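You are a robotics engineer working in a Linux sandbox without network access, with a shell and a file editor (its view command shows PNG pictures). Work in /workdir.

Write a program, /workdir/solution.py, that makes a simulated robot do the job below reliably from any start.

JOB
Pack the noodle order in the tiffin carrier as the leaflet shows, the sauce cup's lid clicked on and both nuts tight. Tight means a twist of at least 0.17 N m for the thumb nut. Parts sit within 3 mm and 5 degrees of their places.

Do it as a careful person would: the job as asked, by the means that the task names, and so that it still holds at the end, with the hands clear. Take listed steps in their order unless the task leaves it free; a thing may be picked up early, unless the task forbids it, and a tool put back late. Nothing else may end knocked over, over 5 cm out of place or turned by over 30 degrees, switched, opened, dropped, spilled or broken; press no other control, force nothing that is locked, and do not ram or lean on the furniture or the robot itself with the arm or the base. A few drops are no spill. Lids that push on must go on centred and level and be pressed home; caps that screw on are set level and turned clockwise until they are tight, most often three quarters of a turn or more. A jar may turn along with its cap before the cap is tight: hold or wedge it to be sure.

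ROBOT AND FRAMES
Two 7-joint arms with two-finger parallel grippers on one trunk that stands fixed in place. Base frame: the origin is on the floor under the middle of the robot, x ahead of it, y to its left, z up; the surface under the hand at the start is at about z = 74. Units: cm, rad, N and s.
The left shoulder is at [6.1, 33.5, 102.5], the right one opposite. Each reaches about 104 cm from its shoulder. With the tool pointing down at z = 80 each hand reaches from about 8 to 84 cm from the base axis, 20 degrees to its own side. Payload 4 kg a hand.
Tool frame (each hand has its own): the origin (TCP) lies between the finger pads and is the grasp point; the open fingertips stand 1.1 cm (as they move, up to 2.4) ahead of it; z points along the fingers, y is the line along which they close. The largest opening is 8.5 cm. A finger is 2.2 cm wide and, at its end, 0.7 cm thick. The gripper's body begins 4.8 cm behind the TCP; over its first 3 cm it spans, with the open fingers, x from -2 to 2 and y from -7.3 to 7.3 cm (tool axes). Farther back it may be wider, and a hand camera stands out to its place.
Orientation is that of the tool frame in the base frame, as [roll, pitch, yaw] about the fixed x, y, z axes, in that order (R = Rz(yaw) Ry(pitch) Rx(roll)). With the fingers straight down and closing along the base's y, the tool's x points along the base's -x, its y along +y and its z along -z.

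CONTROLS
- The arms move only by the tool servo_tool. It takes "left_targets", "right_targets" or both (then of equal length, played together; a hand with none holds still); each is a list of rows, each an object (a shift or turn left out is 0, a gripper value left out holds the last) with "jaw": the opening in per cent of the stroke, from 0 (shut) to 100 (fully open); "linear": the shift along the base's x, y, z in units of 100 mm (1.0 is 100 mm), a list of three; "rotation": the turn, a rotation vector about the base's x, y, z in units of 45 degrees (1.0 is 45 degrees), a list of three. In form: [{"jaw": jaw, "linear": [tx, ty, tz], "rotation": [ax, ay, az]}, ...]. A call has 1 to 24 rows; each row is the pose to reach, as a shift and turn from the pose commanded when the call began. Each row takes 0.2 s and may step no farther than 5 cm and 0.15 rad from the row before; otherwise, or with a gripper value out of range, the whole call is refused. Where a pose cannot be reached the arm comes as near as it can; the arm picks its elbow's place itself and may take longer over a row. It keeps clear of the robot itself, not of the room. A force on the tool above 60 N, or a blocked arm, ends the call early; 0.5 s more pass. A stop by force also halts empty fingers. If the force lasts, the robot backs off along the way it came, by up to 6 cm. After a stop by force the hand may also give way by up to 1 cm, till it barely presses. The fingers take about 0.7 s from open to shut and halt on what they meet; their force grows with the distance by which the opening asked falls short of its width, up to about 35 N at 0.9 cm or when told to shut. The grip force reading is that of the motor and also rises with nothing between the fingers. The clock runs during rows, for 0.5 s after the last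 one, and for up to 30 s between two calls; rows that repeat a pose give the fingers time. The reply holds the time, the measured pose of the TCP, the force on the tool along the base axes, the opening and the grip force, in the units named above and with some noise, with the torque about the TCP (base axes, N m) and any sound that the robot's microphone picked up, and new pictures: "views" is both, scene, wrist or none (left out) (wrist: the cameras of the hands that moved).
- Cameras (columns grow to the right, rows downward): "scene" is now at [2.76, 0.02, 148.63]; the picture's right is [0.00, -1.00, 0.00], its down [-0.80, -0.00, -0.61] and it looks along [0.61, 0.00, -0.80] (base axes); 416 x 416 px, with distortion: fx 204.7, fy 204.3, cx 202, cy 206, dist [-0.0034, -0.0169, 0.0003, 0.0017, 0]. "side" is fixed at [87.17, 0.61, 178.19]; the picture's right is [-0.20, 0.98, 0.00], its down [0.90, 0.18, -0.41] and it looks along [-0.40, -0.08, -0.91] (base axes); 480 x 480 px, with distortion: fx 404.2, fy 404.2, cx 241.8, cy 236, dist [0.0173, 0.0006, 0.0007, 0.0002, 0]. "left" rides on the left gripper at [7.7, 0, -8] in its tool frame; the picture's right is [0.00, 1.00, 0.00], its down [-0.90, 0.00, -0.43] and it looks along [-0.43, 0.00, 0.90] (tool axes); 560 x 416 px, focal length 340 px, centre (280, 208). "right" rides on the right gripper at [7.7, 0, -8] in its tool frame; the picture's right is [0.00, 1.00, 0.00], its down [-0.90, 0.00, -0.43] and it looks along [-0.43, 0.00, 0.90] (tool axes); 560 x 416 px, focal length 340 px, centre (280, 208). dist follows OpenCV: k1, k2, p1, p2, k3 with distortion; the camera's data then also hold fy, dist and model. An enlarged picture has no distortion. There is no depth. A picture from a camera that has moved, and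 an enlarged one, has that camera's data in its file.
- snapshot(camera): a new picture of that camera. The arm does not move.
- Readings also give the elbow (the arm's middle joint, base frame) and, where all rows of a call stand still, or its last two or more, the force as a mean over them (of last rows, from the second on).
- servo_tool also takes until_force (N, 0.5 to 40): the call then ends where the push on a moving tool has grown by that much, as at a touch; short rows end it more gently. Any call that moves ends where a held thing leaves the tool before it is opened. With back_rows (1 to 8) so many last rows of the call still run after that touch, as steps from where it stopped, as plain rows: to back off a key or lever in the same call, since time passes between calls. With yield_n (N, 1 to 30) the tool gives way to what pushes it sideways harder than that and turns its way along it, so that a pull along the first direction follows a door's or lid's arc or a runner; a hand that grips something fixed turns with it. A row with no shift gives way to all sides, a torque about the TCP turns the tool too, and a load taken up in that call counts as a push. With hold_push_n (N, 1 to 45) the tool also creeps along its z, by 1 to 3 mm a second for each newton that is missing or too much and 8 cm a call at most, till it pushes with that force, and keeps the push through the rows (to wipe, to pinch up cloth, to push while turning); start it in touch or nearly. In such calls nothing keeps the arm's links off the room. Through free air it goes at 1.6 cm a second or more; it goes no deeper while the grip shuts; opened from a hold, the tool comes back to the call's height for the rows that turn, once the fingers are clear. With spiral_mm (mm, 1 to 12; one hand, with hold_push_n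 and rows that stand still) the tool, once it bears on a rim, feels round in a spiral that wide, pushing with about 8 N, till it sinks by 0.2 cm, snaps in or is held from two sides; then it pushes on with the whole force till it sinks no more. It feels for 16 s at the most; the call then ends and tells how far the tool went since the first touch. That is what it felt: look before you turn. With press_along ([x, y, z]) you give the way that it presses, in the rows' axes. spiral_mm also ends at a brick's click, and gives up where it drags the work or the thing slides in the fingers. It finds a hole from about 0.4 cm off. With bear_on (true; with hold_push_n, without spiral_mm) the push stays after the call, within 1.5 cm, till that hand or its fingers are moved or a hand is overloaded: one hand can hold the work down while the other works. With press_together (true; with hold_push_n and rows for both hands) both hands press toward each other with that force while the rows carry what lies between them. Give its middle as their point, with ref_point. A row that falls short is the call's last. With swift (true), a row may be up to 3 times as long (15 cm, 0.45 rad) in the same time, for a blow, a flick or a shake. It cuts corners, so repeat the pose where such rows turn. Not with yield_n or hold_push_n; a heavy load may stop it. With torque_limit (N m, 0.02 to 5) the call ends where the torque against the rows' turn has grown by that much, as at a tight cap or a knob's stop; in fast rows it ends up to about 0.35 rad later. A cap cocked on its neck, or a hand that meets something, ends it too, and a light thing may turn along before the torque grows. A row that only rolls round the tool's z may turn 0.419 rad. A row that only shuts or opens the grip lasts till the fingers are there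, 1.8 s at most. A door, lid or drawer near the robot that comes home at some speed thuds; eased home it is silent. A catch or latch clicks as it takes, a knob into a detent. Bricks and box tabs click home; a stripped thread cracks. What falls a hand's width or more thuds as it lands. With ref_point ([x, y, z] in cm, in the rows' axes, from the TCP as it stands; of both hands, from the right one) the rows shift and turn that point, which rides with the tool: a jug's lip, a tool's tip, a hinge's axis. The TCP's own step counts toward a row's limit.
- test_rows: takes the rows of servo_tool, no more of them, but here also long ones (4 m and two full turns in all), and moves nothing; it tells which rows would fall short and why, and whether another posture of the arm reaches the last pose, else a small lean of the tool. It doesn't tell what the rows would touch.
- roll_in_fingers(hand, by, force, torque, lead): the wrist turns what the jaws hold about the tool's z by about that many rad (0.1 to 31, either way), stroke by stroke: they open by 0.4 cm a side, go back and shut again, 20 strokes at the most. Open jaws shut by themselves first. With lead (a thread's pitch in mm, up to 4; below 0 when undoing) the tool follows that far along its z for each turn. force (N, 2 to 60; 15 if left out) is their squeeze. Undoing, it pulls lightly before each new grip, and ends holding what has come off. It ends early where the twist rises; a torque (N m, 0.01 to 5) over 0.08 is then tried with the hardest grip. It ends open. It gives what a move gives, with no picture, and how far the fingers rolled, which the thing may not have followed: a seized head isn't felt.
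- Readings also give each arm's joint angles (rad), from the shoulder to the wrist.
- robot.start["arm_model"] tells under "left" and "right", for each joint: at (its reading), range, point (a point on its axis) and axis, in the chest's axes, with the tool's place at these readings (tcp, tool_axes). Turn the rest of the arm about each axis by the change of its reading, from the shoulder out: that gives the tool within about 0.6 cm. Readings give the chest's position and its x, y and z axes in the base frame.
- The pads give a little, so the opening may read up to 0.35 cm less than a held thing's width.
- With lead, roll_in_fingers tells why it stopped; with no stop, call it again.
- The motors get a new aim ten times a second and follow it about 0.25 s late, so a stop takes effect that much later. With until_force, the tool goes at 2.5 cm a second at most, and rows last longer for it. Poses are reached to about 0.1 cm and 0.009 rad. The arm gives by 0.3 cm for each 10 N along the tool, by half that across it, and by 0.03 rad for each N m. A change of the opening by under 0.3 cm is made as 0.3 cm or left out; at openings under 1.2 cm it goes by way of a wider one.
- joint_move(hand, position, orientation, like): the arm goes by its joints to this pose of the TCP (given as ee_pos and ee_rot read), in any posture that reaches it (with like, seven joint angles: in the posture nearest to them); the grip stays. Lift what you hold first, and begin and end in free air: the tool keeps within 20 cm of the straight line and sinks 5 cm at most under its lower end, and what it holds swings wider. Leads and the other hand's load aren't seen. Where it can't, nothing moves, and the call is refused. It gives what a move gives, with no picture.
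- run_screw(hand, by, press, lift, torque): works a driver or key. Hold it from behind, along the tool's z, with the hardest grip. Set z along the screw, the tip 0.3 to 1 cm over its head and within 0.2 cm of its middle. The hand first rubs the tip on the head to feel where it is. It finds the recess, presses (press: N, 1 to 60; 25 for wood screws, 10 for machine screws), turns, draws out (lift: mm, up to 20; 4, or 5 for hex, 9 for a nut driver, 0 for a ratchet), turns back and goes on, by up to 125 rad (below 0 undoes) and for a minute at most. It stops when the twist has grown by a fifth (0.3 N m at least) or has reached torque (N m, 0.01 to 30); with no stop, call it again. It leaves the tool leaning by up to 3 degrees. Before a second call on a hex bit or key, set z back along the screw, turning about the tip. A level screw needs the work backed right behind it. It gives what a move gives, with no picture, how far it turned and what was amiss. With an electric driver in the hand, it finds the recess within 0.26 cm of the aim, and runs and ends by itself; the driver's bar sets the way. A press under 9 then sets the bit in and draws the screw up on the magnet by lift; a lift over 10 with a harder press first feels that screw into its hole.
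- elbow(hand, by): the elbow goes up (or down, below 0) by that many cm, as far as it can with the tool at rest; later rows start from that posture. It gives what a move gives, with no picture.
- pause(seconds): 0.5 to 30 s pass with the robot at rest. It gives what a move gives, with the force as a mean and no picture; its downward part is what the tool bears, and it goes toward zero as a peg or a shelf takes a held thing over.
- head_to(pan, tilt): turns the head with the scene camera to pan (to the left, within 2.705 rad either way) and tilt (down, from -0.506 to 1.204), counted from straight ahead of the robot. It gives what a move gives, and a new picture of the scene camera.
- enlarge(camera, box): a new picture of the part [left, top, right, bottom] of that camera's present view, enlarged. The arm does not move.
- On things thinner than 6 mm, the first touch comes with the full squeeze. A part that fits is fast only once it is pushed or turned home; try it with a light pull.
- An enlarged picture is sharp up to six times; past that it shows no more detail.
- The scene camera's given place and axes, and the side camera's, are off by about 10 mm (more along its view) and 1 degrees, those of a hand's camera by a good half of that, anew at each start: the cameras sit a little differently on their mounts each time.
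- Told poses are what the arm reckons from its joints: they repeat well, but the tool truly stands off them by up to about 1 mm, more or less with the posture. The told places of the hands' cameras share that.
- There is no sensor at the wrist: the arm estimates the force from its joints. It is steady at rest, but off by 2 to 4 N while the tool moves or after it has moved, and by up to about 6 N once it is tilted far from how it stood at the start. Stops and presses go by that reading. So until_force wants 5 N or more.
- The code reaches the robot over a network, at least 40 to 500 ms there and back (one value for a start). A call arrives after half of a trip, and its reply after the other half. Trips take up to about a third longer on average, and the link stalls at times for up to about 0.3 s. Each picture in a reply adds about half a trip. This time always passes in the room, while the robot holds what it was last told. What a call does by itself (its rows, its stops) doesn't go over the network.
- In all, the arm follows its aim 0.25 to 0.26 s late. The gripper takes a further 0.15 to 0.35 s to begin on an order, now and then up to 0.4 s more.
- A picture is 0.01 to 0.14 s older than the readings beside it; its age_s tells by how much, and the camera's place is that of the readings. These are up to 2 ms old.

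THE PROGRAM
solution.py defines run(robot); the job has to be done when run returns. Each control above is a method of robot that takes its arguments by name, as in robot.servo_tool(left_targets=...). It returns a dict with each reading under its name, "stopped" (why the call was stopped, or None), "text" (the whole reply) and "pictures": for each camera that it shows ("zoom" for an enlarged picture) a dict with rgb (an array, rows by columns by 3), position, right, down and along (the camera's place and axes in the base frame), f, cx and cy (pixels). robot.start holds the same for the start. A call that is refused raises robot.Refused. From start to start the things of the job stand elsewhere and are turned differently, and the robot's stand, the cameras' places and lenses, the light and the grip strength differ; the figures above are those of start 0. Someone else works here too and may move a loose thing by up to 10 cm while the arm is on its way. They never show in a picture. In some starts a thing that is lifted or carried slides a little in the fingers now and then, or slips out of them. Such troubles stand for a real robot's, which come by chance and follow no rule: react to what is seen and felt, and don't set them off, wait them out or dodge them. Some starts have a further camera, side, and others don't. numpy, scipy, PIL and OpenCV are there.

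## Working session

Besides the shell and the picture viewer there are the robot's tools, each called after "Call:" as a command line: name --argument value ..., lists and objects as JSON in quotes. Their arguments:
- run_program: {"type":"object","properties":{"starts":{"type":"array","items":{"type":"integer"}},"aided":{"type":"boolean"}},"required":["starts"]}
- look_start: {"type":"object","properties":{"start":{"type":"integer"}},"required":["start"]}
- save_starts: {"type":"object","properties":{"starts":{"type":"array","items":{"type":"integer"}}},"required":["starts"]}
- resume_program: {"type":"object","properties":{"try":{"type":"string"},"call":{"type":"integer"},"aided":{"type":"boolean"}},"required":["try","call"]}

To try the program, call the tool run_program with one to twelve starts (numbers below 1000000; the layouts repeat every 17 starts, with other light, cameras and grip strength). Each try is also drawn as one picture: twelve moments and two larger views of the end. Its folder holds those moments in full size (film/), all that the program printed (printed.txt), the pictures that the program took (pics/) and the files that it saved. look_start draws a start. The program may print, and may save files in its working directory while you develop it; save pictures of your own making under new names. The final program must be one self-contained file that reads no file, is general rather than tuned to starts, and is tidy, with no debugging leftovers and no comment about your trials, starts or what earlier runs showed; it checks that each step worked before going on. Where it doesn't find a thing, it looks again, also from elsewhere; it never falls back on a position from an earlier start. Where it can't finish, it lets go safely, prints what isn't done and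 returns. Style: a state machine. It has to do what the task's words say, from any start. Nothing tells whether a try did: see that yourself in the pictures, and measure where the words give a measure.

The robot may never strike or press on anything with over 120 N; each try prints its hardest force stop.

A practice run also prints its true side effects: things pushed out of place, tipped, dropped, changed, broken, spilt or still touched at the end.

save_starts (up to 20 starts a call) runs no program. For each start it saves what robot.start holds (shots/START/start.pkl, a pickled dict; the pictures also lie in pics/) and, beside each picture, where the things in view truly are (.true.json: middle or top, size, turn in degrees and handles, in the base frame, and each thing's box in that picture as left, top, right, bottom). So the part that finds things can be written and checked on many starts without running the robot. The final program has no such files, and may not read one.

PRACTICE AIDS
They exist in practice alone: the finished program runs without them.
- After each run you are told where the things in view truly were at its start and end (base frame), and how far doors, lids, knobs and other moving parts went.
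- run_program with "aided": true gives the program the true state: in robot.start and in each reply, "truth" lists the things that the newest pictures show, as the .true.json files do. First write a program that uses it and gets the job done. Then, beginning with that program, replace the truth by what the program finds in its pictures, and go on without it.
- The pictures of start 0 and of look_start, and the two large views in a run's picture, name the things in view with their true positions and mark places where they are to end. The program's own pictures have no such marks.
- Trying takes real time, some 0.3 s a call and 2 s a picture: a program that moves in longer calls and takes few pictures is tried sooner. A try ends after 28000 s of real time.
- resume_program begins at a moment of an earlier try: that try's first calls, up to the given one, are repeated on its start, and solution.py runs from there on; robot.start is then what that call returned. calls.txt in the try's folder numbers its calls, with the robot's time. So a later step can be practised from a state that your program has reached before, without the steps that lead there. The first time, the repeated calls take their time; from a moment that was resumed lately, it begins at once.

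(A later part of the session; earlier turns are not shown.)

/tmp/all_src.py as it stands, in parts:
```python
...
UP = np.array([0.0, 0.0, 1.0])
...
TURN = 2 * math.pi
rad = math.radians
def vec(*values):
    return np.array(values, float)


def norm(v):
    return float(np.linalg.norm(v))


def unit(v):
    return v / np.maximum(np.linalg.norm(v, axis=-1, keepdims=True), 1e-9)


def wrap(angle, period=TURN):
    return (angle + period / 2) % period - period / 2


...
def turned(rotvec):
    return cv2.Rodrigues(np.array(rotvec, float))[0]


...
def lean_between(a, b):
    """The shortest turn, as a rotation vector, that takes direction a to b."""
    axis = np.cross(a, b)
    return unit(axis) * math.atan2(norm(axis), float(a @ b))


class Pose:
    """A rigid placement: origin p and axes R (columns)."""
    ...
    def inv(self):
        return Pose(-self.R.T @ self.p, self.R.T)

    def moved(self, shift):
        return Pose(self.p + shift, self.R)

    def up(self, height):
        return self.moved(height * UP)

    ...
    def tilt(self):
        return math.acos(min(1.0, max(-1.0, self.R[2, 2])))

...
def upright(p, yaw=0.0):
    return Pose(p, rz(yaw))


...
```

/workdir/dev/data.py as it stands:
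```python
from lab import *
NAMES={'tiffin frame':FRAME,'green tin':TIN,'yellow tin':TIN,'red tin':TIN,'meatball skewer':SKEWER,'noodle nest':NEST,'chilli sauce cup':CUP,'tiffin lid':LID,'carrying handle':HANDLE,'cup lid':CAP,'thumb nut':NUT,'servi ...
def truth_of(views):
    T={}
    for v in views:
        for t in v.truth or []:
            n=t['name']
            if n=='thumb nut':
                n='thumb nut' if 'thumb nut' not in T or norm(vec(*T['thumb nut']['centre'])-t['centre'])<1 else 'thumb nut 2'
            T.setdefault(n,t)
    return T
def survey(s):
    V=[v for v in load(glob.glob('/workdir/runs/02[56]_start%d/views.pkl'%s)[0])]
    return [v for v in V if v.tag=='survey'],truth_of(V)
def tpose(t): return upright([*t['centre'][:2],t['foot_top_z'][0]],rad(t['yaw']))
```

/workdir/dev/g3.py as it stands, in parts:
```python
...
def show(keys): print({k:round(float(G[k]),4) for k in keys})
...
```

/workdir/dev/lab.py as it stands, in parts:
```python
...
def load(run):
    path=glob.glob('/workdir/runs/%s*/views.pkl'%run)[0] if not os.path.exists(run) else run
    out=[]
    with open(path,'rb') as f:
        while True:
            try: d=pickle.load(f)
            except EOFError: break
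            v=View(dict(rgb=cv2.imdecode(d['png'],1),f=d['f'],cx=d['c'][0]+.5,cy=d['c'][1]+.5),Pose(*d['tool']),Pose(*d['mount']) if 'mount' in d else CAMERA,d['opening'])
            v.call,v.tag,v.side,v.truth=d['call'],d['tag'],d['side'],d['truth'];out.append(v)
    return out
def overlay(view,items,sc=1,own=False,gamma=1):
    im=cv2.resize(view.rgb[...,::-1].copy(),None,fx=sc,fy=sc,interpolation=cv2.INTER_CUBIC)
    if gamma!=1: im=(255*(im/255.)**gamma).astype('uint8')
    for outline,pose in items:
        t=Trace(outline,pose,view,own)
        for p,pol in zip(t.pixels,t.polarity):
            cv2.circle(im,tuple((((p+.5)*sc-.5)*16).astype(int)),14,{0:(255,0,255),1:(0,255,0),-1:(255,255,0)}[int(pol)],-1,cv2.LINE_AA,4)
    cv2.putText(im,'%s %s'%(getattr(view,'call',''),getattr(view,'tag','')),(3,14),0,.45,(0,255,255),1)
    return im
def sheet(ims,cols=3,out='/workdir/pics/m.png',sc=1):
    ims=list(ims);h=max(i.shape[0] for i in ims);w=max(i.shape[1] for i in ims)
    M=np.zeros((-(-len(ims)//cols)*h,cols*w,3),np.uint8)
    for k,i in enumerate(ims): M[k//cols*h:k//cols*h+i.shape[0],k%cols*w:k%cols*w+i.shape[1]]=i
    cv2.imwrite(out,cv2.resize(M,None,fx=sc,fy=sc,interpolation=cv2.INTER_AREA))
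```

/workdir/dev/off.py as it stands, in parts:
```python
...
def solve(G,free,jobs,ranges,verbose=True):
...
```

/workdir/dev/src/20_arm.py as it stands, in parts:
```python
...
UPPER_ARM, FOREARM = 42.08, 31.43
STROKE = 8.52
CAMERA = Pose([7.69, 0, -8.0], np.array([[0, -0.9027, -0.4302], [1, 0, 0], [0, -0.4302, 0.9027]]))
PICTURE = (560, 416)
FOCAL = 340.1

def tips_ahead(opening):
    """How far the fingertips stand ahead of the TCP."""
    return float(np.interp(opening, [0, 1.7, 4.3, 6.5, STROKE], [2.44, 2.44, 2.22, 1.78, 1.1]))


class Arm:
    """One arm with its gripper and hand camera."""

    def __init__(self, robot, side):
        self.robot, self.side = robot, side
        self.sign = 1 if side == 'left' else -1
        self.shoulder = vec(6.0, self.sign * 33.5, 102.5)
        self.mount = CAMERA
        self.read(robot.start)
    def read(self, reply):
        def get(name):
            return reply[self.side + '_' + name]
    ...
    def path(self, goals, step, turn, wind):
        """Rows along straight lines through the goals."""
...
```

View /workdir/pics/m.png

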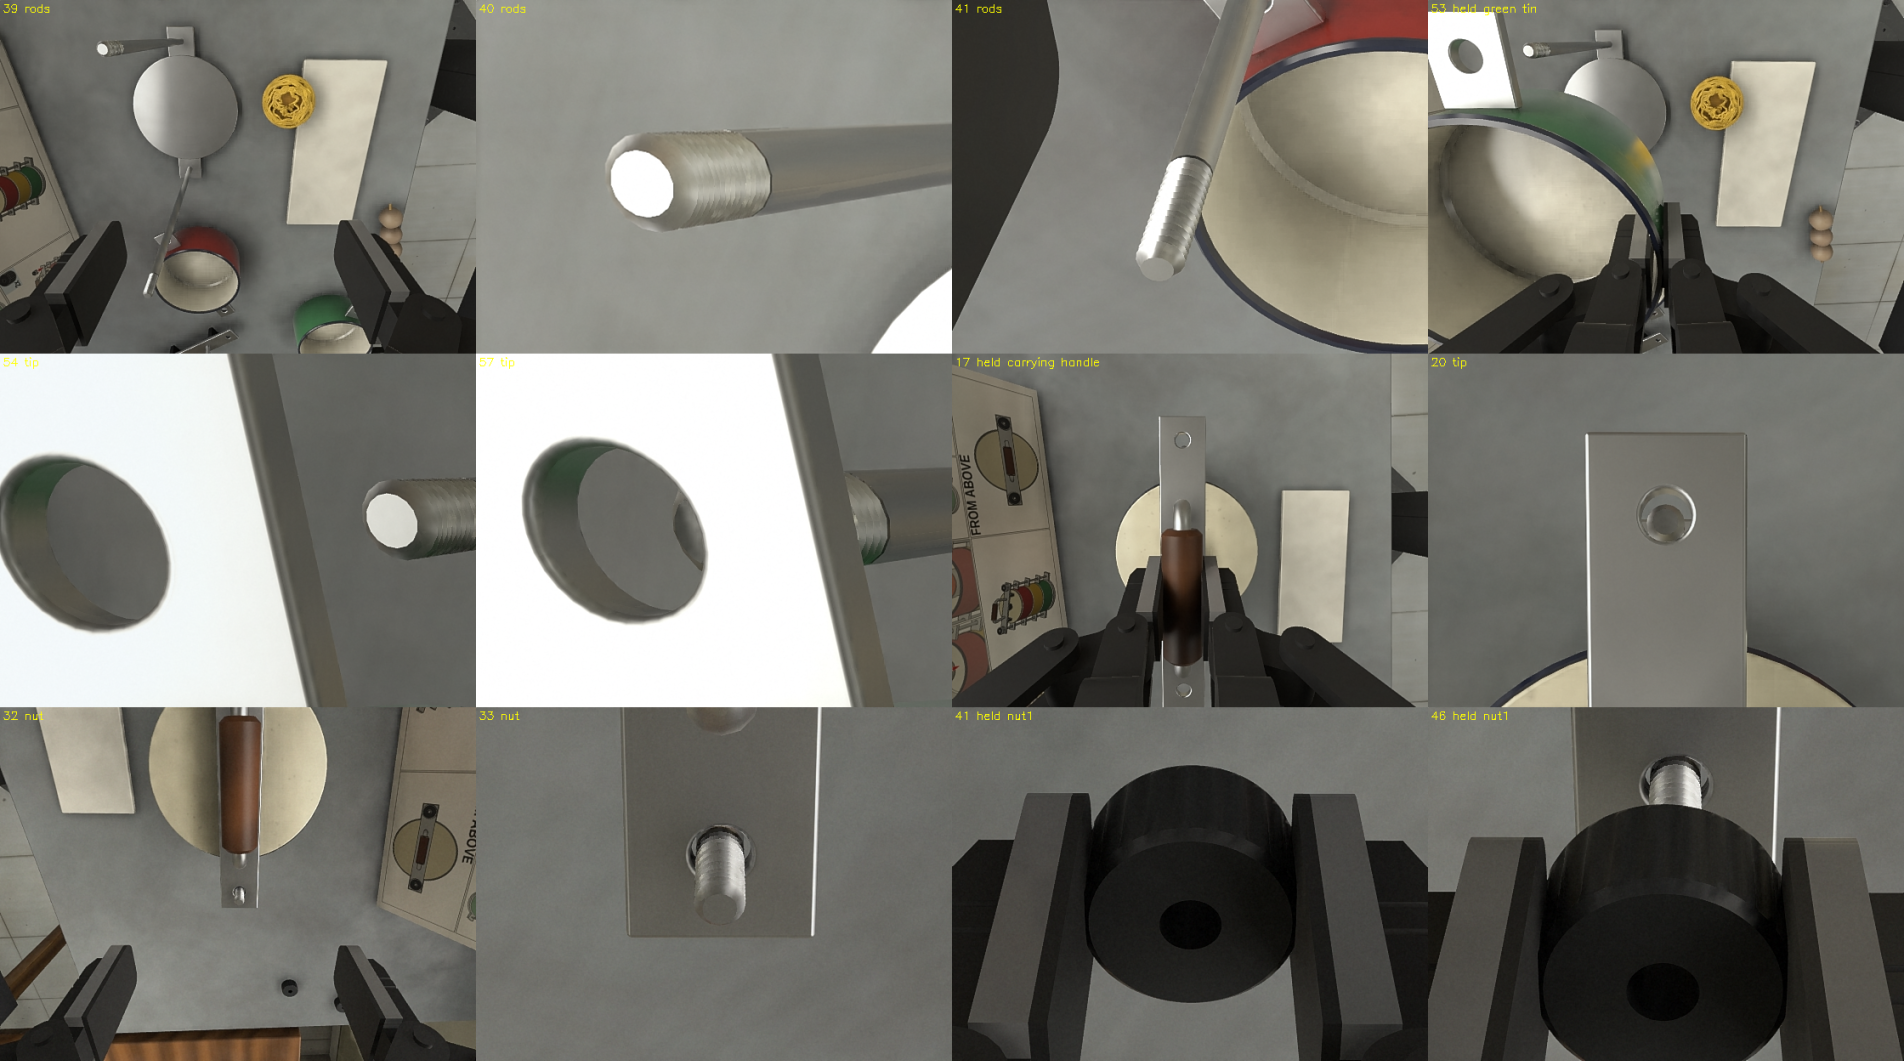

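```bash
cd /workdir/dev; cat > src/15_hull.py <<'E'


# ---------------------------------------------------------------- solids
#
# A hull is an array with one row for each block: its middle, its half sizes and the radius
# by which its upright edges are rounded.

SIDES = (1, -1)
STROKE = 8.52


def block(low, high, rounding=0.0):
    low, high = np.minimum(low, high), np.maximum(low, high)
    return np.r_[(low + high) / 2, (high - low) / 2, rounding]


def puck(radius, low, high, x=0.0):
    return block((x - radius, -radius, low), (x + radius, radius, high), radius)


def skin_of(hull, spacing=1.3):
    """Points on the faces of these blocks."""
    points = []
    for row in hull:
        half = row[3:6]
        grid = np.array(list(itertools.product(*(np.linspace(-h, h, math.ceil(2 * h / spacing) + 1) for h in half))))
        grid = grid[(abs(grid) == half).any(1)]
        if row[6]:
            grid[:, :2] *= (abs(grid[:, :2]).max(1) / np.maximum(np.linalg.norm(grid[:, :2], axis=1), 1e-6))[:, None]
        points.append(grid + row[:3])
    return np.vstack(points)


def gap(hull, pose, points):
    """The least distance, up to 4 cm, from the points to the hull at this pose."""
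    local = pose.inv()(points)
    low, high = (hull[:, :3] - hull[:, 3:6]).min(0) - 4, (hull[:, :3] + hull[:, 3:6]).max(0) + 4
    local = local[((local > low) & (local < high)).all(1)]
    if not len(local):
        return 4.0
    beyond = abs(local[:, None] - hull[:, :3]) - hull[:, 3:6]
    corner = beyond[..., :2] + hull[:, 6:]
    across = np.linalg.norm(np.maximum(corner, 0), axis=-1) + np.minimum(corner.max(-1), 0) - hull[:, 6]
    outside = np.hypot(np.maximum(across, 0), np.maximum(beyond[..., 2], 0))
    return min(4.0, float((outside + np.minimum(np.maximum(across, beyond[..., 2]), 0)).min()))


def lowest(hull, pose):
    """The height of the hull's lowest corner."""
    return float((pose(hull[:, :3])[:, 2] - hull[:, 3:6] @ abs(pose.R[2])).min())


def tips_ahead(opening):
    """How far the fingertips stand ahead of the TCP."""
    return float(np.interp(opening, [0, 1.7, 4.3, 6.5, STROKE], [2.44, 2.44, 2.22, 1.78, 1.1]))


def finger_hull(opening):
    """The fingers and their knuckles, in tool axes."""
    half, tip = opening / 2, tips_ahead(opening)
    hull = [block((-1.45, -7.4, -10), (1.45, 7.4, -4.8)), block((-2.0, -half - 2.0, -10), (2.0, half + 2.0, -4.0))]
    for s in SIDES:
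        for depth, outer, back, front in ((1.1, 0.7, 0.7, 0), (1.1, 1.35, 4.2, 0.7), (1.45, 2.9, 5.0, 4.15),
                                          (1.45, min(4.2, 7.4 - half), 7.3, 4.8)):
            hull.append(block((-depth, s * half, tip - back), (depth, s * (half + outer), tip - front)))
    return np.array(hull)


def gripper_hull(opening):
    """The fingers with the gripper's body, its cameras and the wrist, in tool axes."""
    return np.vstack([finger_hull(opening), puck(3.9, -22, -9.8), puck(4.8, -36, -22),
                      block((-5.4, -1.6, -12.2), (-3.0, 1.6, -8.1)), block((6.2, -1.25, -11.6), (9.8, 1.25, -8.0)),
                      block((3.5, -0.6, -12.6), (7.0, 0.6, -10)), block((0, -4.5, -17.2), (7.9, 4.5, -14.1))])
E
python3 - <<'E'
import re
s=open('/workdir/dev/src/20_arm.py').read()
a=s.index('def tips_ahead');b=s.index('class Arm')
s=s[:a]+s[b:]
s=s.replace('STROKE = 8.52\n','')
open('/workdir/dev/src/20_arm.py','w').write(s)
E
cat > src/25_outline.py <<'E'


# ---------------------------------------------------------------- outlines
#
# An outline is a function of the eye's place, in the thing's axes. It gives an array with one row
# for each sample of an edge: its point, its tangent and its polarity (1: brighter on the outer
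# side, -1: darker there, 0: either).

def ring(centre, radius, count, polarity=0):
    angle = (np.arange(count) + 0.5) * TURN / count
    cos, sin, zero = np.cos(angle), np.sin(angle), np.zeros(count)
    return np.c_[np.array(centre) + radius * np.c_[cos, sin, zero], -sin, cos, zero, zero + polarity]


def line(a, b, count, polarity=0):
    a, b = vec(*a), vec(*b)
    share = (np.arange(count)[:, None] + 0.5) / count
    return np.c_[a + share * (b - a), np.tile(unit(b - a), (count, 1)), np.full(count, polarity)]


def shifted(edges, *shift):
    return edges + np.r_[shift, 0, 0, 0, 0]


def flank(edges, radius, eye):
    """One side of a tube round these edges."""
    return np.c_[edges[:, :3] + radius * unit(np.cross(edges[:, :3] - eye, edges[:, 3:6])), edges[:, 3:]]


def lathe(profile, count, eye, polarity=0):
    """The silhouette of a round convex body; its profile lists radii and heights from the bottom up."""
    profile, edges = np.array(profile), ring((0, 0, 0), 1, count, polarity)
    widening, rise = np.diff(profile, axis=0).T
    shown = ((edges[:, :2] @ eye[:2])[:, None] - profile[:-1, 0]) * rise > (eye[2] - profile[:-1, 1]) * widening
    radius, height = profile[np.c_[shown, np.ones(count)].argmax(1)].T
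    return np.c_[edges[:, :2] * radius[:, None], height, edges[:, 3:]]


def oval(radius, height):
    return [(radius * math.sin(a), height * (1 - math.cos(a)) / 2) for a in np.linspace(0.2, 2.9, 20)]


def tab(side, inner, outer, half_width, top, thickness, count, eye):
    """The three free edges of a flat tab on the x axis, with the lower edges that show."""
    corners = [(side * x, side * y, top) for x, y in
               ((inner, -half_width), (outer, -half_width), (outer, half_width), (inner, half_width))]
    edges = np.vstack([line(a, b, count) for a, b in zip(corners, corners[1:])])
    facing = (unit(eye - edges[:, :3]) * np.cross(edges[:, 3:6], UP)).sum(1) > 0.15
    return np.vstack([edges, shifted(edges[facing], 0, 0, -thickness)])


def behind_drum(points, eye, radius, top):
    """Which points an upright drum at the origin hides from an eye above it."""
    ray = eye - points
    rise = np.clip((top - points[:, 2]) / np.maximum(ray[:, 2], 1e-6), 0, 1)
    nearest = -(points[:, :2] * ray[:, :2]).sum(1) / np.maximum((ray[:, :2] ** 2).sum(1), 1e-9)
    passing = points[:, :2] + np.clip(nearest, 0, rise)[:, None] * ray[:, :2]
    return (points[:, 2] < top) & (np.linalg.norm(passing, axis=1) < radius)


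def behind_rod(points, eye, a, b, radius):
    """Which points a thick rod from a to b hides."""
    beads = np.linspace(a, b, 9) - eye
    sight = points - eye
    apart = np.linalg.norm(np.cross(beads, unit(sight)[:, None]), axis=2)
    return (apart < radius).any(1)
E
cat > src/30_view.py <<'E'


# ---------------------------------------------------------------- pictures

class View:
    """A picture of a hand's camera, with the pose and the opening of that hand."""

    def __init__(self, picture, tool, mount, opening):
        self.rgb = np.ascontiguousarray(picture['rgb'])
        self.f, self.centre = picture['f'], vec(picture['cx'], picture['cy']) - 0.5
        self.tool, self.mount, self.opening = tool, mount, opening
        self.log = cv2.GaussianBlur(np.log(self.rgb.astype(np.float32) + 25), (0, 0), 0.7)
        self.maps = {}
        self.clear = np.pad(np.ones(np.array(self.rgb.shape[:2]) - 6, np.float32), 3)
        if opening is not None:
            self.cover(finger_hull(opening), tool)

    @property
    def camera(self):
        return self.tool @ self.mount

    def pixels(self, local):
        return self.centre + self.f * local[..., :2] / np.maximum(local[..., 2:], 0.5)

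    def project(self, points):
        return self.pixels(self.camera.inv()(points))

    def sample(self, image, pixels):
        return cv2.remap(image, pixels.astype(np.float32), None, cv2.INTER_LINEAR)

    def shows(self, points):
        return self.sample(self.clear, self.project(points)[None])[0] > 0.5

    def cover(self, hull, pose):
        """Leaves out the part of the picture that this hull fills."""
        for row in hull:
            corners = self.project(pose(skin_of([row + vec(0, 0, 0, 0.08, 0.08, 0.08, 0)], 1.5 if row[6] else 20)))
            cv2.fillConvexPoly(self.clear, cv2.convexHull(corners.round().astype(np.int32)), 0)
        self.maps = {}
        return self

    def grain(self, blur):
        """Which way the edges run at each pixel, as a doubled angle, spread over about so many pixels."""
        level = round(2 * math.log2(max(blur, 1)))
        if level not in self.maps:
            dx, dy = (cv2.Sobel(self.log, -1, a, b, scale=1 / 8) for a, b in ((1, 0), (0, 1)))
            xx, yy, xy = (dx * dx).sum(2), (dy * dy).sum(2), (dx * dy).sum(2)
            grain = np.dstack([xx - yy, 2 * xy]) * (self.clear / (xx + yy + 0.025 ** 2))[..., None]
            spread = 2 ** (level / 2)
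            self.maps[level] = np.dstack([cv2.GaussianBlur(grain, (0, 0), spread) * math.hypot(1, spread / 1.5),
                                          self.clear])
        return self.maps[level]

    def tone(self):
        """Red over green, blue over green and brightness at each pixel, compared with the table's."""
        if 'tone' not in self.maps:
            red, green, blue = cv2.split(self.log)
            tone = np.dstack([red - green, blue - green, green])
            table = TABLETOP[self.shows(TABLETOP)]
            samples = self.sample(tone, self.project(table)[None])[0] if len(table) > 20 else tone[self.clear > 0]
            self.maps['tone'] = tone - np.median(samples, axis=0)
        return self.maps['tone']

    def likeness(self, colour):
        """How much each pixel is of this colour."""
        if colour not in self.maps:
            middle, spread = COLOURS[colour]
            likeness = np.clip((1.6 - (abs(self.tone() - middle) / spread).max(2)) / 0.6, 0, 1)
            self.maps[colour] = np.dstack([likeness.astype(np.float32) * self.clear, self.clear])
        return self.maps[colour]

    def contrast(self, pixels, normals, polarity, offsets):
        """The strength of an edge at these offsets, half a pixel apart, along each normal."""
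        steps = np.r_[offsets[0] - 0.5, offsets, offsets[-1] + 0.5]
        centres = pixels[:, None] + steps[:, None] * normals[:, None]
        along = 1.5 * np.c_[-normals[:, 1], normals[:, 0]][:, None]
        profile = sum(self.sample(self.log, centres + k * along) for k in (-1, 0, 1)) / 3
        slope = profile[:, 2:] - profile[:, :-2]
        wrong = (polarity[:, None] * slope.sum(2) < 0) | (self.sample(self.clear, centres[:, 1:-1]) < 1)
        return np.where(wrong, 0, np.linalg.norm(slope, axis=2))


def nudged(pose, frame, step):
    """The pose after a step: a shift along and a turn about the frame's axes."""
    return frame @ Pose(step[:3], turned(step[3:])) @ frame.inv() @ pose


def lattice(extent, spacing, *directions):
    """Steps that shift along the directions, up to the extent either way."""
    ticks = np.arange(-extent, extent + spacing / 2, spacing)
    shifts = np.array(list(itertools.product(ticks, repeat=len(directions)))) @ np.array(directions)
    return np.c_[shifts, 0 * shifts]


def evidence(jobs, pose, steps, blur, frame=None, patches=()):
    """How well the views bear a thing out at each of these steps from the pose, give or take blur (cm).

    jobs holds pairs of an outline and a view, patches pairs of points on the thing and their colour.
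    """
    frame = frame or Pose(pose.p)
    turns = frame.R @ Rotation.from_rotvec(steps[:, 3:]).as_matrix() @ frame.R.T
    axes, origins = turns @ pose.R, frame(steps[:, :3]) + turns @ (pose.p - frame.p)
    total, weight = np.zeros(len(steps)), np.full(len(steps), 0.3)
    for outline, view in jobs:
        camera = view.camera
        edges = outline(pose.inv()(camera.p))
        seen_at = camera.inv()(origins)
        extent = np.linalg.norm(edges[:, :3], axis=1).max()
        near = (abs(seen_at[:, :2]) - extent < (seen_at[:, 2:] + extent) * FIELD).all(1)
        if not near.any():
            continue
        into_camera, seen_at = axes[near].transpose(0, 2, 1) @ camera.R, seen_at[near, None]
        points, tangents = edges[:, :3] @ into_camera + seen_at, edges[:, 3:6] @ into_camera
        u, v = np.moveaxis(unit(tangents[..., :2] * points[..., 2:] - points[..., :2] * tangents[..., 2:]), 2, 0)
        grain = view.sample(view.grain(blur * view.f / max(5, np.median(points[:, 0, 2]))), view.pixels(points))
        share = grain[..., 2].mean(1)
        score = (np.minimum(grain[..., 0] * (v * v - u * u) - 2 * grain[..., 1] * u * v, 1) * grain[..., 2]).mean(1)
        for spots, colour in patches:
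            like, shown = view.sample(view.likeness(colour), view.pixels(spots @ into_camera + seen_at)).mean(1).T
            score = np.maximum(score, 0) * (0.1 + 0.9 * like / np.maximum(shown, 0.3))
        total[near] += score * share
        weight[near] += share ** 2
    return total / weight


def search(jobs, pose, slack, blurs, frame=None, patches=(), count=300):
    """Tries many poses within the slack (cm, rad), ever closer round the best. Gives the pose and its evidence."""
    frame = frame or Pose(pose.p)
    slack = np.maximum(vec(*slack), 1e-7)
    dice = np.random.default_rng(0)
    best, spread, score = np.zeros(6), slack, np.zeros(1)
    for blur in blurs:
        steps = best + spread * np.r_[np.zeros((1, 6)), dice.normal(size=(count, 6))]
        score = evidence(jobs, pose, steps, blur, frame, patches)
        order = np.argsort(0.01 * ((steps / slack) ** 2).sum(1) - score)
        best, score = steps[order[0]], score[order[0]]
        spread = 0.3 * spread + 0.7 * np.sqrt(((steps[order[1:count // 20]] - best) ** 2).mean(0))
    return nudged(pose, frame, best), float(score)


class Trace:
    """An outline laid over a view, each sample matched to the likeliest edge within reach (cm)."""

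    def __init__(self, outline, pose, view, reach):
        camera = view.camera
        edges = outline(pose.inv()(camera.p))
        edges = edges[view.shows(pose(edges[:, :3]))]
        self.view, self.points, self.polarity = view, pose(edges[:, :3]), edges[:, 6]
        self.pixels = view.project(self.points)
        if len(edges):
            outward = np.cross(self.points - camera.p, edges[:, 3:6] @ pose.R.T) @ camera.R
            outward /= np.linalg.norm(outward[:, :2], axis=1, keepdims=True)
            scale = view.f / camera.inv()(self.points)[:, 2]
            span = reach * float(np.median(scale)) + 1.5
            self.gain = scale[:, None] * outward @ camera.R.T
            self.miss, strength = self.match(outward[:, :2], span)
            self.trust = np.clip((strength - 0.012) / 0.05, 0, 1)
            self.spread = np.full(len(edges), max(0.6, span / 5))
            self.borne_out = (abs(self.miss) < 0.8 + 0.02 * scale) & (strength > 0.03)

    def match(self, normals, span):
        offsets = np.arange(-math.ceil(span), math.ceil(span) + 0.1, 0.5)
        strength = self.view.contrast(self.pixels, normals, self.polarity, offsets)
        middle = strength[:, 1:-1]
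        peaks = np.where((middle >= strength[:, :-2]) & (middle > strength[:, 2:]), middle, 0)
        best = (np.sqrt(peaks) * np.exp(-(offsets[1:-1] / span) ** 2)).argmax(1)
        before, top, after = (strength[np.arange(len(best)), best + k] for k in range(3))
        shift = 0.25 * (before - after) / np.minimum(before - 2 * top + after, -1e-6)
        return offsets[best + 1] + np.clip(shift, -0.5, 0.5), peaks[np.arange(len(best)), best]

    def rows(self, frame):
        """How far each sample moves in the picture for a step in the frame's axes."""
        return np.c_[self.gain @ frame.R, np.cross(self.points - frame.p, self.gain) @ frame.R]


def traces_of(jobs, pose, reach):
    traces = [Trace(outline, pose, view, reach) for outline, view in jobs]
    return [trace for trace in traces if len(trace.points) > 3]


def support(traces):
    """The share of the samples that lies on edges."""
    return float(np.concatenate([t.borne_out for t in traces]).mean()) if traces else 0.0


def robust_step(traces, rows, slack, so_far):
    """The change of the unknowns that brings most samples onto their edges."""
    rows, slack = np.vstack(rows), np.maximum(vec(*slack), 1e-7)
    miss, trust, spread = (np.concatenate([getattr(t, name) for t in traces]) for name in ('miss', 'trust', 'spread'))
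    step = np.zeros(len(slack))
    for softness in (3, 2, 1, 1, 1):
        weight = trust / (1 + ((miss - rows @ step) / (softness * spread)) ** 2) ** 2 / (2 * spread) ** 2
        step = np.linalg.solve(rows.T @ (rows * weight[:, None]) + np.diag(slack ** -2),
                               rows.T @ (weight * miss) - so_far / slack ** 2)
    return step


def fit(jobs, pose, slack, reaches, frame=None):
    """Draws a thing's outlines onto the edges nearby. Gives the pose and its support."""
    frame = frame or Pose(pose.p)
    so_far, traces = np.zeros(6), []
    for reach in reaches:
        traces = traces_of(jobs, pose, reach)
        if traces:
            step = robust_step(traces, [t.rows(frame) for t in traces], slack, so_far)
            pose, frame, so_far = nudged(pose, frame, step), frame.moved(frame.R @ step[:3]), so_far + step
    return pose, support(traces)
E
cat > src/35_mount.py <<'E'


# ---------------------------------------------------------------- the cameras' mounts

def pad_outline(shut):
    """The edges of the light strips on the finger pads, in tool axes."""
    half, top = (0.07, -1.34) if shut else (4.41, -2.65)
    edges = []
    for s in SIDES:
        inner, outer = s * half, s * (half + 0.5)
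        edges += [line((1.1, inner, top + 0.1), (1.1, inner, top + 3.1), 24, s),
                  line((1.1, outer, top + 0.2), (1.1, outer, top + 2.3), 18, -s),
                  line((1.1, inner + s * 0.08, top), (1.1, outer - s * 0.08, top), 10, -s)]
        if shut:
            edges.append(line((1.1, outer + s * 0.05, top + 2.54), (1.1, outer + s * 0.35, top + 2.54), 10, -s))
        else:
            edges.append(line((1.1, inner - s * 0.25, top - 0.31), (1.1, inner + s * 0.05, top - 0.31), 6, -s))
    edges = np.vstack(edges)
    return lambda eye: edges


def best_shift(jobs, pose, shifts, blur):
    """The shift, each half of the outline on edges of its own polarity, that suits the views best."""
    score = np.zeros(len(shifts))
    for outline, view in jobs:
        edges = outline(None)
        points = pose(edges[:, :3])
        scale = view.f / norm(points.mean(0) - view.camera.p)
        normals = blur * scale * unit((np.cross(points - view.camera.p, edges[:, 3:6] @ pose.R.T) @ view.camera.R)[:, :2])
        pixels = view.project(points + shifts[:, None, :3])
        image = cv2.GaussianBlur(view.log.mean(2), (0, 0), 0.6 * blur * scale)
        slope = edges[:, 6] * (view.sample(image, pixels + normals) - view.sample(image, pixels - normals))
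        shown = view.sample(view.clear, pixels + 2 * normals) * view.sample(view.clear, pixels - 2 * normals)
        score += (np.sqrt(np.clip(slope, 0, 0.3)) * shown).mean(1)
    return pose.moved(shifts[score.argmax(), :3])


def mount_from_pads(shut_view, open_views):
    """How the camera sits on the hand, from where it sees the finger pads."""
    tool = shut_view.tool
    for view in open_views:
        view.tool = tool
    jobs = [(pad_outline(True), shut_view)] + [(pad_outline(False), view) for view in open_views]
    across, along = tool.R[:, 1], tool.R @ unit(vec(1.1, 0, 0) - CAMERA.p)
    pads = best_shift(jobs[:1], tool, lattice(1.6, 0.04, across, np.cross(across, along)), 0.05)
    pads = best_shift(jobs[1:], pads, lattice(1.6, 0.04, unit(pads((1.1, 0, 0)) - shut_view.camera.p)), 0.08)
    pads, share = fit(jobs, pads, [1, 1, 1, 0.03, 0.03, 0.03], [0.25, 0.2, 0.15, 0.1, 0.05, 0.03, 0.02])
    return pads.inv() @ shut_view.camera, jobs, share


def refined_mount(mount, pad_jobs, jobs, pose):
    """Adds views of a thing at rest from several sides, which settle the camera's tilt."""
    so_far, traces = np.zeros(12), []
    slack = [0.3] * 3 + [0.02] * 3 + [2, 2, 0.15, 0, 0, 0.3]
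    for reach in (0.6, 0.4, 0.3, 0.2, 0.12, 0.08, 0.05, 0.04):
        for _, view in jobs + pad_jobs:
            view.mount = mount
        pads = traces_of(pad_jobs, pad_jobs[0][1].tool, min(reach, 0.15))
        traces = traces_of(jobs, pose, reach)
        rows = [np.c_[-t.rows(t.view.tool), t.rows(Pose(pose.p)) * (t in traces)] for t in pads + traces]
        step = robust_step(pads + traces, rows, slack, so_far)
        mount, pose = nudged(mount, Pose((0, 0, 0)), step[:6]), nudged(pose, Pose(pose.p), step[6:])
        so_far += step
    return mount, pose, support(traces)
E
sed -n 1,12p src/20_arm.py; python3 - <<'E'
import json,glob
for s in (17,19,29,30):
    import sys;sys.path.insert(0,'/workdir/dev')
E
cat leaf.py
```

```text
# ---------------------------------------------------------------- the arms

WRIST = 30.95            # from the wrist's centre to the TCP
UPPER_ARM, FOREARM = 42.08, 31.43
CAMERA = Pose([7.69, 0, -8.0], np.array([[0, -0.9027, -0.4302], [1, 0, 0], [0, -0.4302, 0.9027]]))
PICTURE = (560, 416)
FOCAL = 340.1


class Arm:
    """One arm with its gripper and hand camera."""
import pickle,cv2,numpy as np
for s in range(17):
    d=pickle.load(open(f'shots/{s}/start.pkl','rb'))
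    cv2.imwrite(f'pics/s{s}.png',d['pictures']['side']['rgb'][...,::-1])
    cv2.imwrite(f'pics/c{s}.png',d['pictures']['scene']['rgb'][...,::-1])
```

```bash
cd /workdir/dev; python3 - <<'E'
s=open('/workdir/dev/src/20_arm.py').read()
s=s.replace("FOCAL = 340.1\n","FOCAL = 340.1\nFIELD = vec(*PICTURE) / 2 / FOCAL\n")
open('/workdir/dev/src/20_arm.py','w').write(s)
E
cat > src/40_parts.py <<'E'


# ---------------------------------------------------------------- the parts
#
# Each part has its origin in the middle of its underside, z up and x along its length.

TABLE = 74.0
TABLETOP = np.array([(x, y, TABLE) for x in np.arange(40, 86, 1.5) for y in np.arange(-48, 42, 1.5)])
ROD_X, ROD_RADIUS, ROD_TOP = 6.8, 0.29, 19.3
BASE_TOP = 0.83
TIN_RADIUS, TIN_TOP, TIN_FLOOR, TIN_PITCH, EAR_TOP = 5.43, 5.2, 0.7, 4.8, 4.18
BALL_RADIUS, BALL_PITCH = 1.27, 2.45
CUP_TOP, CAP_TOP, NUT_TOP, NEST_TOP = 2.85, 1.0, 1.4, 2.9
BAR_TOP, GRIP_AXIS = 2.1, 6.22
BOARD_TOP = 0.8

# Colours as View.tone gives them, and by how much they vary.
COLOURS = {
    'green': ((-0.24, -0.17, -0.33), (0.15, 0.13, 0.45)),
    'yellow': ((0.16, -0.50, -0.25), (0.08, 0.25, 0.35)),
    'red': ((0.48, -0.04, -0.75), (0.27, 0.09, 0.40)),
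    'wood': ((0.26, -0.16, -0.40), (0.11, 0.10, 0.35)),
    'meat': ((0.12, -0.13, 0.00), (0.05, 0.06, 0.40)),
    'noodle': ((0.20, -0.65, 0.00), (0.08, 0.20, 0.45)),
    'sauce': ((0.68, -0.26, -0.40), (0.30, 0.26, 0.40)),
    'orange': ((0.41, -0.47, 0.10), (0.15, 0.30, 0.30)),
    'cream': ((0.02, -0.09, 0.47), (0.07, 0.08, 0.20)),
    'white': ((0.02, -0.04, 0.42), (0.06, 0.06, 0.25)),
    'black': ((0.00, 0.00, -0.60), (0.05, 0.06, 0.42)),
    'paper': ((0.10, -0.12, -0.10), (0.07, 0.08, 0.45)),
}


def rim_outline(eye):
    return np.vstack([flank(ring((0, 0, 5.05), 5.28, 72, s), s * 0.147, eye) for s in SIDES])


def ear_outline(eye):
    ears = np.vstack([e for s in SIDES for e in (ring((s * ROD_X, 0, EAR_TOP), 0.425, 20),
                                                 tab(s, 5.9, 7.9, 1.1, EAR_TOP, 0.25, 8, eye))])
    return ears[~behind_drum(ears[:, :3], eye, 5.5, 5.3)]


def tin_outline(eye):
    return np.vstack([rim_outline(eye), ear_outline(eye)])


def rod_outline(eye, side, low, high, count):
    rod = line((side * ROD_X, 0, low), (side * ROD_X, 0, high), count)
    return np.vstack([flank(rod, s * ROD_RADIUS, eye) for s in SIDES])


def base_outline(eye):
    return np.vstack([ring((0, 0, BASE_TOP), 5.58, 48)] + [tab(s, 5.7, 8.08, 1.27, 0.78, 0.7, 5, eye) for s in SIDES])


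def frame_outline(eye):
    return np.vstack([base_outline(eye)] + [rod_outline(eye, s, 1.5, 19, 16) for s in SIDES])


def handle_outline(eye):
    bar = np.vstack([e for s in SIDES for e in (ring((s * ROD_X, 0, BAR_TOP), 0.38, 16),
                                                tab(s, 3.6, 8.0, 1.19, BAR_TOP, 0.25, 10, eye))])
    bar = bar[~behind_rod(bar[:, :3], eye, (-3, 0, GRIP_AXIS), (3, 0, GRIP_AXIS), 0.85)]
    grip = line((-2, 0, GRIP_AXIS), (2, 0, GRIP_AXIS), 14)
    return np.vstack([bar] + [flank(grip, s * 0.78, eye) for s in SIDES])


def lid_outline(eye):
    return np.vstack([ring((0, 0, 0.72), 5.43, 80), lathe([(0.9, 1.0), (0.9, 2.3)], 24, eye, 1)])


def cup_outline(eye):
    return np.vstack([ring((0, 0, CUP_TOP), 2.46, 48, -1), ring((0, 0, CUP_TOP), 2.3, 48, 1)])


def cap_outline(eye):
    return lathe([(2.75, 0.02), (2.75, 0.9)], 60, eye)


def nut_outline(eye):
    return np.vstack([lathe([(1.19, 0.1), (1.19, 1.3)], 40, eye, 1), ring((0, 0, NUT_TOP), 0.31, 10, 1)])


def skewer_outline(eye):
    balls = []
    for k in (-1, 0, 1):
        edges = shifted(ring((0, 0, 0), BALL_RADIUS, 36), 0, 0, 0)
        centre = vec(k * BALL_PITCH, 0, BALL_RADIUS)
        facing = turned(lean_between(UP, unit(eye - centre)))
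        edges = np.c_[edges[:, :3] @ facing.T + centre, edges[:, 3:6] @ facing.T, edges[:, 6]]
        for other in {-1, 0, 1} - {k}:
            centre = vec(other * BALL_PITCH, 0, BALL_RADIUS)
            edges = edges[~behind_rod(edges[:, :3], eye, centre, centre, 1.1 * BALL_RADIUS)]
        balls.append(edges)
    return np.vstack(balls)


def nest_outline(eye):
    return lathe(oval(2.65, NEST_TOP), 48, eye)


def board_outline(eye):
    return np.vstack([tab(s, 0, 10, 4.25, BOARD_TOP, 0, 12, -UP) for s in SIDES])


def disc(radius, z, x=0.0):
    return np.vstack([ring((x, 0, z), radius * share, count)[:, :3] for share, count in ((0.4, 3), (1, 7))])


class Shape:
    """What is known beforehand of a kind of part.

    Its cue is a ring (radius, height) that it shows however it is turned; its patches tell where it has which
    colour. It may lie as far off the cue and off the table as its slack tells.
    """

    def __init__(self, outline, hull, cue, patches=(), round=True, slack=(0.5, 0.5, 0, 0, 0), skin=None):
        self.outline, self.hull, self.round = outline, np.array(hull), round
        self.cue, self.patches, self.slack = cue, patches, vec(*slack, 0 if round else 0.1)
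        self.skin = skin_of(self.hull) if skin is None else skin
        self.radius = float(np.linalg.norm(self.skin[:, :2], axis=1).max())
        self.height = float(self.skin[:, 2].max())


FRAME = Shape(frame_outline, [puck(5.58, 0, BASE_TOP), block((-8.1, -1.3, 0), (8.1, 1.3, 0.8))]
              + [puck(0.3, 0, ROD_TOP, s * ROD_X) for s in SIDES], (5.58, 0.6), round=False)
TIN = Shape(tin_outline, [puck(TIN_RADIUS, 0, TIN_TOP), block((-7.9, -1.1, 3.9), (7.9, 1.1, EAR_TOP))], (5.28, 5.05),
            round=False,
            skin=np.vstack([ring((0, 0, z), radius, 40)[:, :3] for radius, z in ((5.13, 5.1), (5.43, 5.1), (5.3, 3), (5.3, 1))]
                           + [tab(s, 5.4, 7.9, 1.1, EAR_TOP, 0, 3, -UP)[:, :3] for s in SIDES]))
SKEWER = Shape(skewer_outline, [block((-3.7, -1.3, 0), (3.7, 1.3, 2.6)), block((-4.6, -0.2, 1.1), (4.6, 0.2, 1.5))],
               (1.35, 1.6), [(np.vstack([disc(0.7, BALL_RADIUS, k * BALL_PITCH) for k in (-1, 0, 1)]), 'meat')],
               round=False, slack=(0.7, 0.7, 0.4, 0, 0.15))
NEST = Shape(nest_outline, [puck(2.65, 0, NEST_TOP)], (2.65, 1.8), [(disc(1.7, 2.0), 'noodle')],
             slack=(0.5, 0.5, 0.4, 0, 0))
CUP = Shape(cup_outline, [puck(2.46, 0, CUP_TOP)], (2.38, CUP_TOP), [(disc(1.2, 2.2), 'sauce')])
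CAP = Shape(cap_outline, [puck(2.75, 0, CAP_TOP)], (2.85, 0.5), [(disc(1.9, 0.8), 'orange')])
LID = Shape(lid_outline, [puck(5.43, 0, 0.9), puck(1.0, 0, 2.4)], (5.43, 0.72),
            [(ring((0, 0, 0.8), 4.2, 12)[:, :3], 'cream'), (disc(0.45, 1.9), 'black')])
HANDLE = Shape(handle_outline, [block((-8, -1.2, 0), (8, 1.2, BAR_TOP)), block((-3.3, -0.8, BAR_TOP), (3.3, 0.8, 7.0))],
               (0.8, GRIP_AXIS), [(line((-2, 0, GRIP_AXIS), (2, 0, GRIP_AXIS), 8)[:, :3], 'wood')],
               round=False, slack=(1.2, 1.2, 0, 0, 0))
NUT = Shape(nut_outline, [puck(1.2, 0, NUT_TOP)], (1.3, 0.7), [(disc(0.7, 0.8), 'black')])
BOARD = Shape(board_outline, [block((-10, -4.25, 0), (10, 4.25, BOARD_TOP))], (4.25, BOARD_TOP),
              [(np.vstack([disc(3, BOARD_TOP, x) for x in (-6, 0, 6)]), 'white')], round=False, slack=(3, 3, 0, 0, 0))


class Part:
    """A thing on the table and where it was last seen."""

    def __init__(self, name, shape):
        self.name, self.shape = name, shape
        self.pose = None
        self.packed = False
E
cat > src/50_find.py <<'E'


# ---------------------------------------------------------------- finding things

def hints(shape, views, low, high, count):
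    """The likeliest places of a shape between two corners of the table, from its cue alone."""
    xs, ys = (np.arange(a, b, 0.6) for a, b in zip(low, high))
    steps = np.zeros((len(xs), len(ys), 6))
    steps[..., 0], steps[..., 1] = xs[:, None], ys
    radius, height = shape.cue
    cue = ring((0, 0, height), radius, 12 + 2 * round(radius))
    patches = [(spots if shape.round else disc(radius / 2, height), colour) for spots, colour in shape.patches]
    score = evidence([(lambda eye: cue, view) for view in views], upright(TABLE * UP), steps.reshape(-1, 6), 0.4,
                     patches=patches).reshape(steps.shape[:2])
    peaks = np.argwhere((score == cv2.dilate(score, np.ones((7, 7)))) & (score > 0.25 * score.max()) & (score > 0.01))
    return [vec(xs[i], ys[j], TABLE) for i, j in sorted(peaks, key=lambda ij: -score[tuple(ij)])[:count]]


def pinned_down(shape, views, place):
    """The pose near this place in which the views bear the shape out best, and its evidence."""
    jobs = [(shape.outline, view) for view in views if view.shows(place + shape.skin).mean() > 0.25]
    pose, slack = upright(place), shape.slack
    if not shape.round:
        steps = lattice(2 * slack[0], max(0.6, slack[0] / 3), (1, 0, 0), (0, 1, 0))
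        poses = [upright(place, yaw) for yaw in np.arange(0, math.pi, rad(9))]
        scores = np.array([evidence(jobs, pose, steps, 0.5, patches=shape.patches) for pose in poses])
        turn, shift = np.unravel_index(scores.argmax(), scores.shape)
        pose, slack = poses[turn].moved(steps[shift, :3]), np.minimum(slack, 0.5)
    return search(jobs, pose, slack, (0.4, 0.3, 0.25, 0.2), Pose(pose.p, pose.R), shape.patches, 120)


def sightings(shape, views, low, high, count):
    found = [pinned_down(shape, views, place) for place in hints(shape, views, low, high, count)]
    return sorted(found, key=lambda entry: -entry[1])
E
python3 - <<'E'
s=open('/workdir/dev/lab.py').read()
s=s.replace("Pose(*d['mount']) if 'mount' in d else CAMERA,d['opening'])","Pose(*d['mount']) if 'mount' in d else CAMERA,None if d['tag']=='pads' else d['opening'])")
s=s.replace("t=Trace(outline,pose,view,own)","t=Trace(outline,pose,view,.05)")
s=s.replace("    for outline,pose in items:","    if own: im[cv2.resize(view.clear,None,fx=sc,fy=sc)<.5,2]=110\n    for outline,pose in items:")
open('/workdir/dev/lab.py','w').write(s)
E
cat > d1.py <<'E'
from data import *
import time
SH={'tin':TIN,'tiffin frame':FRAME,'tiffin lid':LID,'carrying handle':HANDLE,'chilli sauce cup':CUP,'cup lid':CAP,'noodle nest':NEST,'meatball skewer':SKEWER,'thumb nut':NUT,'serving board':BOARD}
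for s in map(int,sys.argv[1:]):
    V,T=survey(s);out=[];t0=time.time();items=[]
    for n,sh in SH.items():
        S=sightings(sh,V,(28,-60),(98,52),6);tr=[t for k,t in T.items() if NAMES.get(k.replace(' 2','')) is sh]
        txt=''
        for p,sc in S:
            t=min(tr,key=lambda t:norm(p.p[:2]-t['centre'][:2]));d=norm(p.p[:2]-t['centre'][:2])
            if d<1.5: txt+=' [%.2f d%.1f%s]'%(sc,d,'' if sh.round else ' %.0f'%math.degrees(wrap(p.yaw-rad(t['yaw']),math.pi)));items.append((sh.outline,p))
            else: txt+=' %.2f@%.0f,%.0f'%(sc,*p.p[:2])
        print(s,'%-8s'%n[-8:],txt,'%.1fs'%(time.time()-t0));t0=time.time()
sheet([overlay(v,items,own=True) for v in V],4,sc=.85)
E
python3 d1.py 17 19
```

```text
17 tin       [0.76 d0.1 -1] [0.76 d0.1 1] [0.75 d0.1 -0] 0.26@78,-23 0.25@45,-29 0.24@80,-27 1.5s
17 in frame  [0.61 d0.1 -0] 0.36@47,-27 0.27@45,25 0.22@63,22 0.20@65,-20 0.14@44,3 1.0s
17 ffin lid  [0.84 d0.1] 0.6s
17 g handle  0.23@50,-52 0.19@40,-52 0.18@49,-52 0.17@84,-12 0.12@45,-51 0.12@85,-12 0.8s
17 auce cup  [0.89 d0.2] 0.44@93,-8 0.32@68,-40 0.4s
17 cup lid   [0.88 d0.2] 0.28@34,-51 0.23@42,-14 0.22@45,-51 0.21@40,-51 0.18@50,-51 0.4s
17 dle nest  [0.83 d0.1] 0.3s
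17 l skewer  [0.46 d0.1 -2] 0.21@47,-4 0.18@51,-5 0.16@79,-27 0.14@84,-23 0.06@97,-4 0.9s
17 humb nut  [0.68 d0.0] [0.63 d0.1] 0.41@47,-26 0.35@33,-48 0.32@31,-48 0.30@34,-35 0.2s
17 ng board  [0.70 d0.0 -0] [0.70 d0.0 -0] 0.17@43,18 0.13@48,-31 0.11@64,16 0.10@64,-17 1.5s
19 tin       [0.77 d0.1 -0] [0.68 d0.3 1] [0.66 d0.2 -0] 0.26@68,12 0.25@88,-14 0.20@89,-2 1.4s
19 in frame  [0.57 d0.1 -0] 0.30@58,-28 0.19@73,-29 0.19@55,17 0.18@71,9 0.17@92,-16 0.9s
19 ffin lid  [0.89 d0.2] 0.6s
19 g handle  0.23@45,-56 0.23@45,-56 0.22@57,-62 0.21@43,-53 0.07@98,-4 0.06@88,13 0.6s
19 auce cup  [0.84 d0.4] 0.21@71,-42 0.19@34,-56 0.3s
19 cup lid   [0.87 d0.3] 0.31@44,-56 0.27@34,-56 0.27@39,-57 0.23@48,-56 0.3s
19 dle nest  [0.81 d0.2] 0.17@69,-30 0.4s
19 l skewer  [0.48 d0.2 -1] [0.46 d0.2 1] 0.28@48,-21 0.20@89,-18 0.17@97,-2 0.15@74,-56 0.9s
19 humb nut  [0.62 d0.4] [0.59 d0.5] 0.42@58,-27 0.28@57,-48 0.28@43,-50 0.21@40,-50 0.2s
19 ng board  [0.70 d0.3 0] [0.69 d0.2 0] 0.14@51,12 0.13@76,-34 0.10@77,-14 0.06@65,6 1.4s
```

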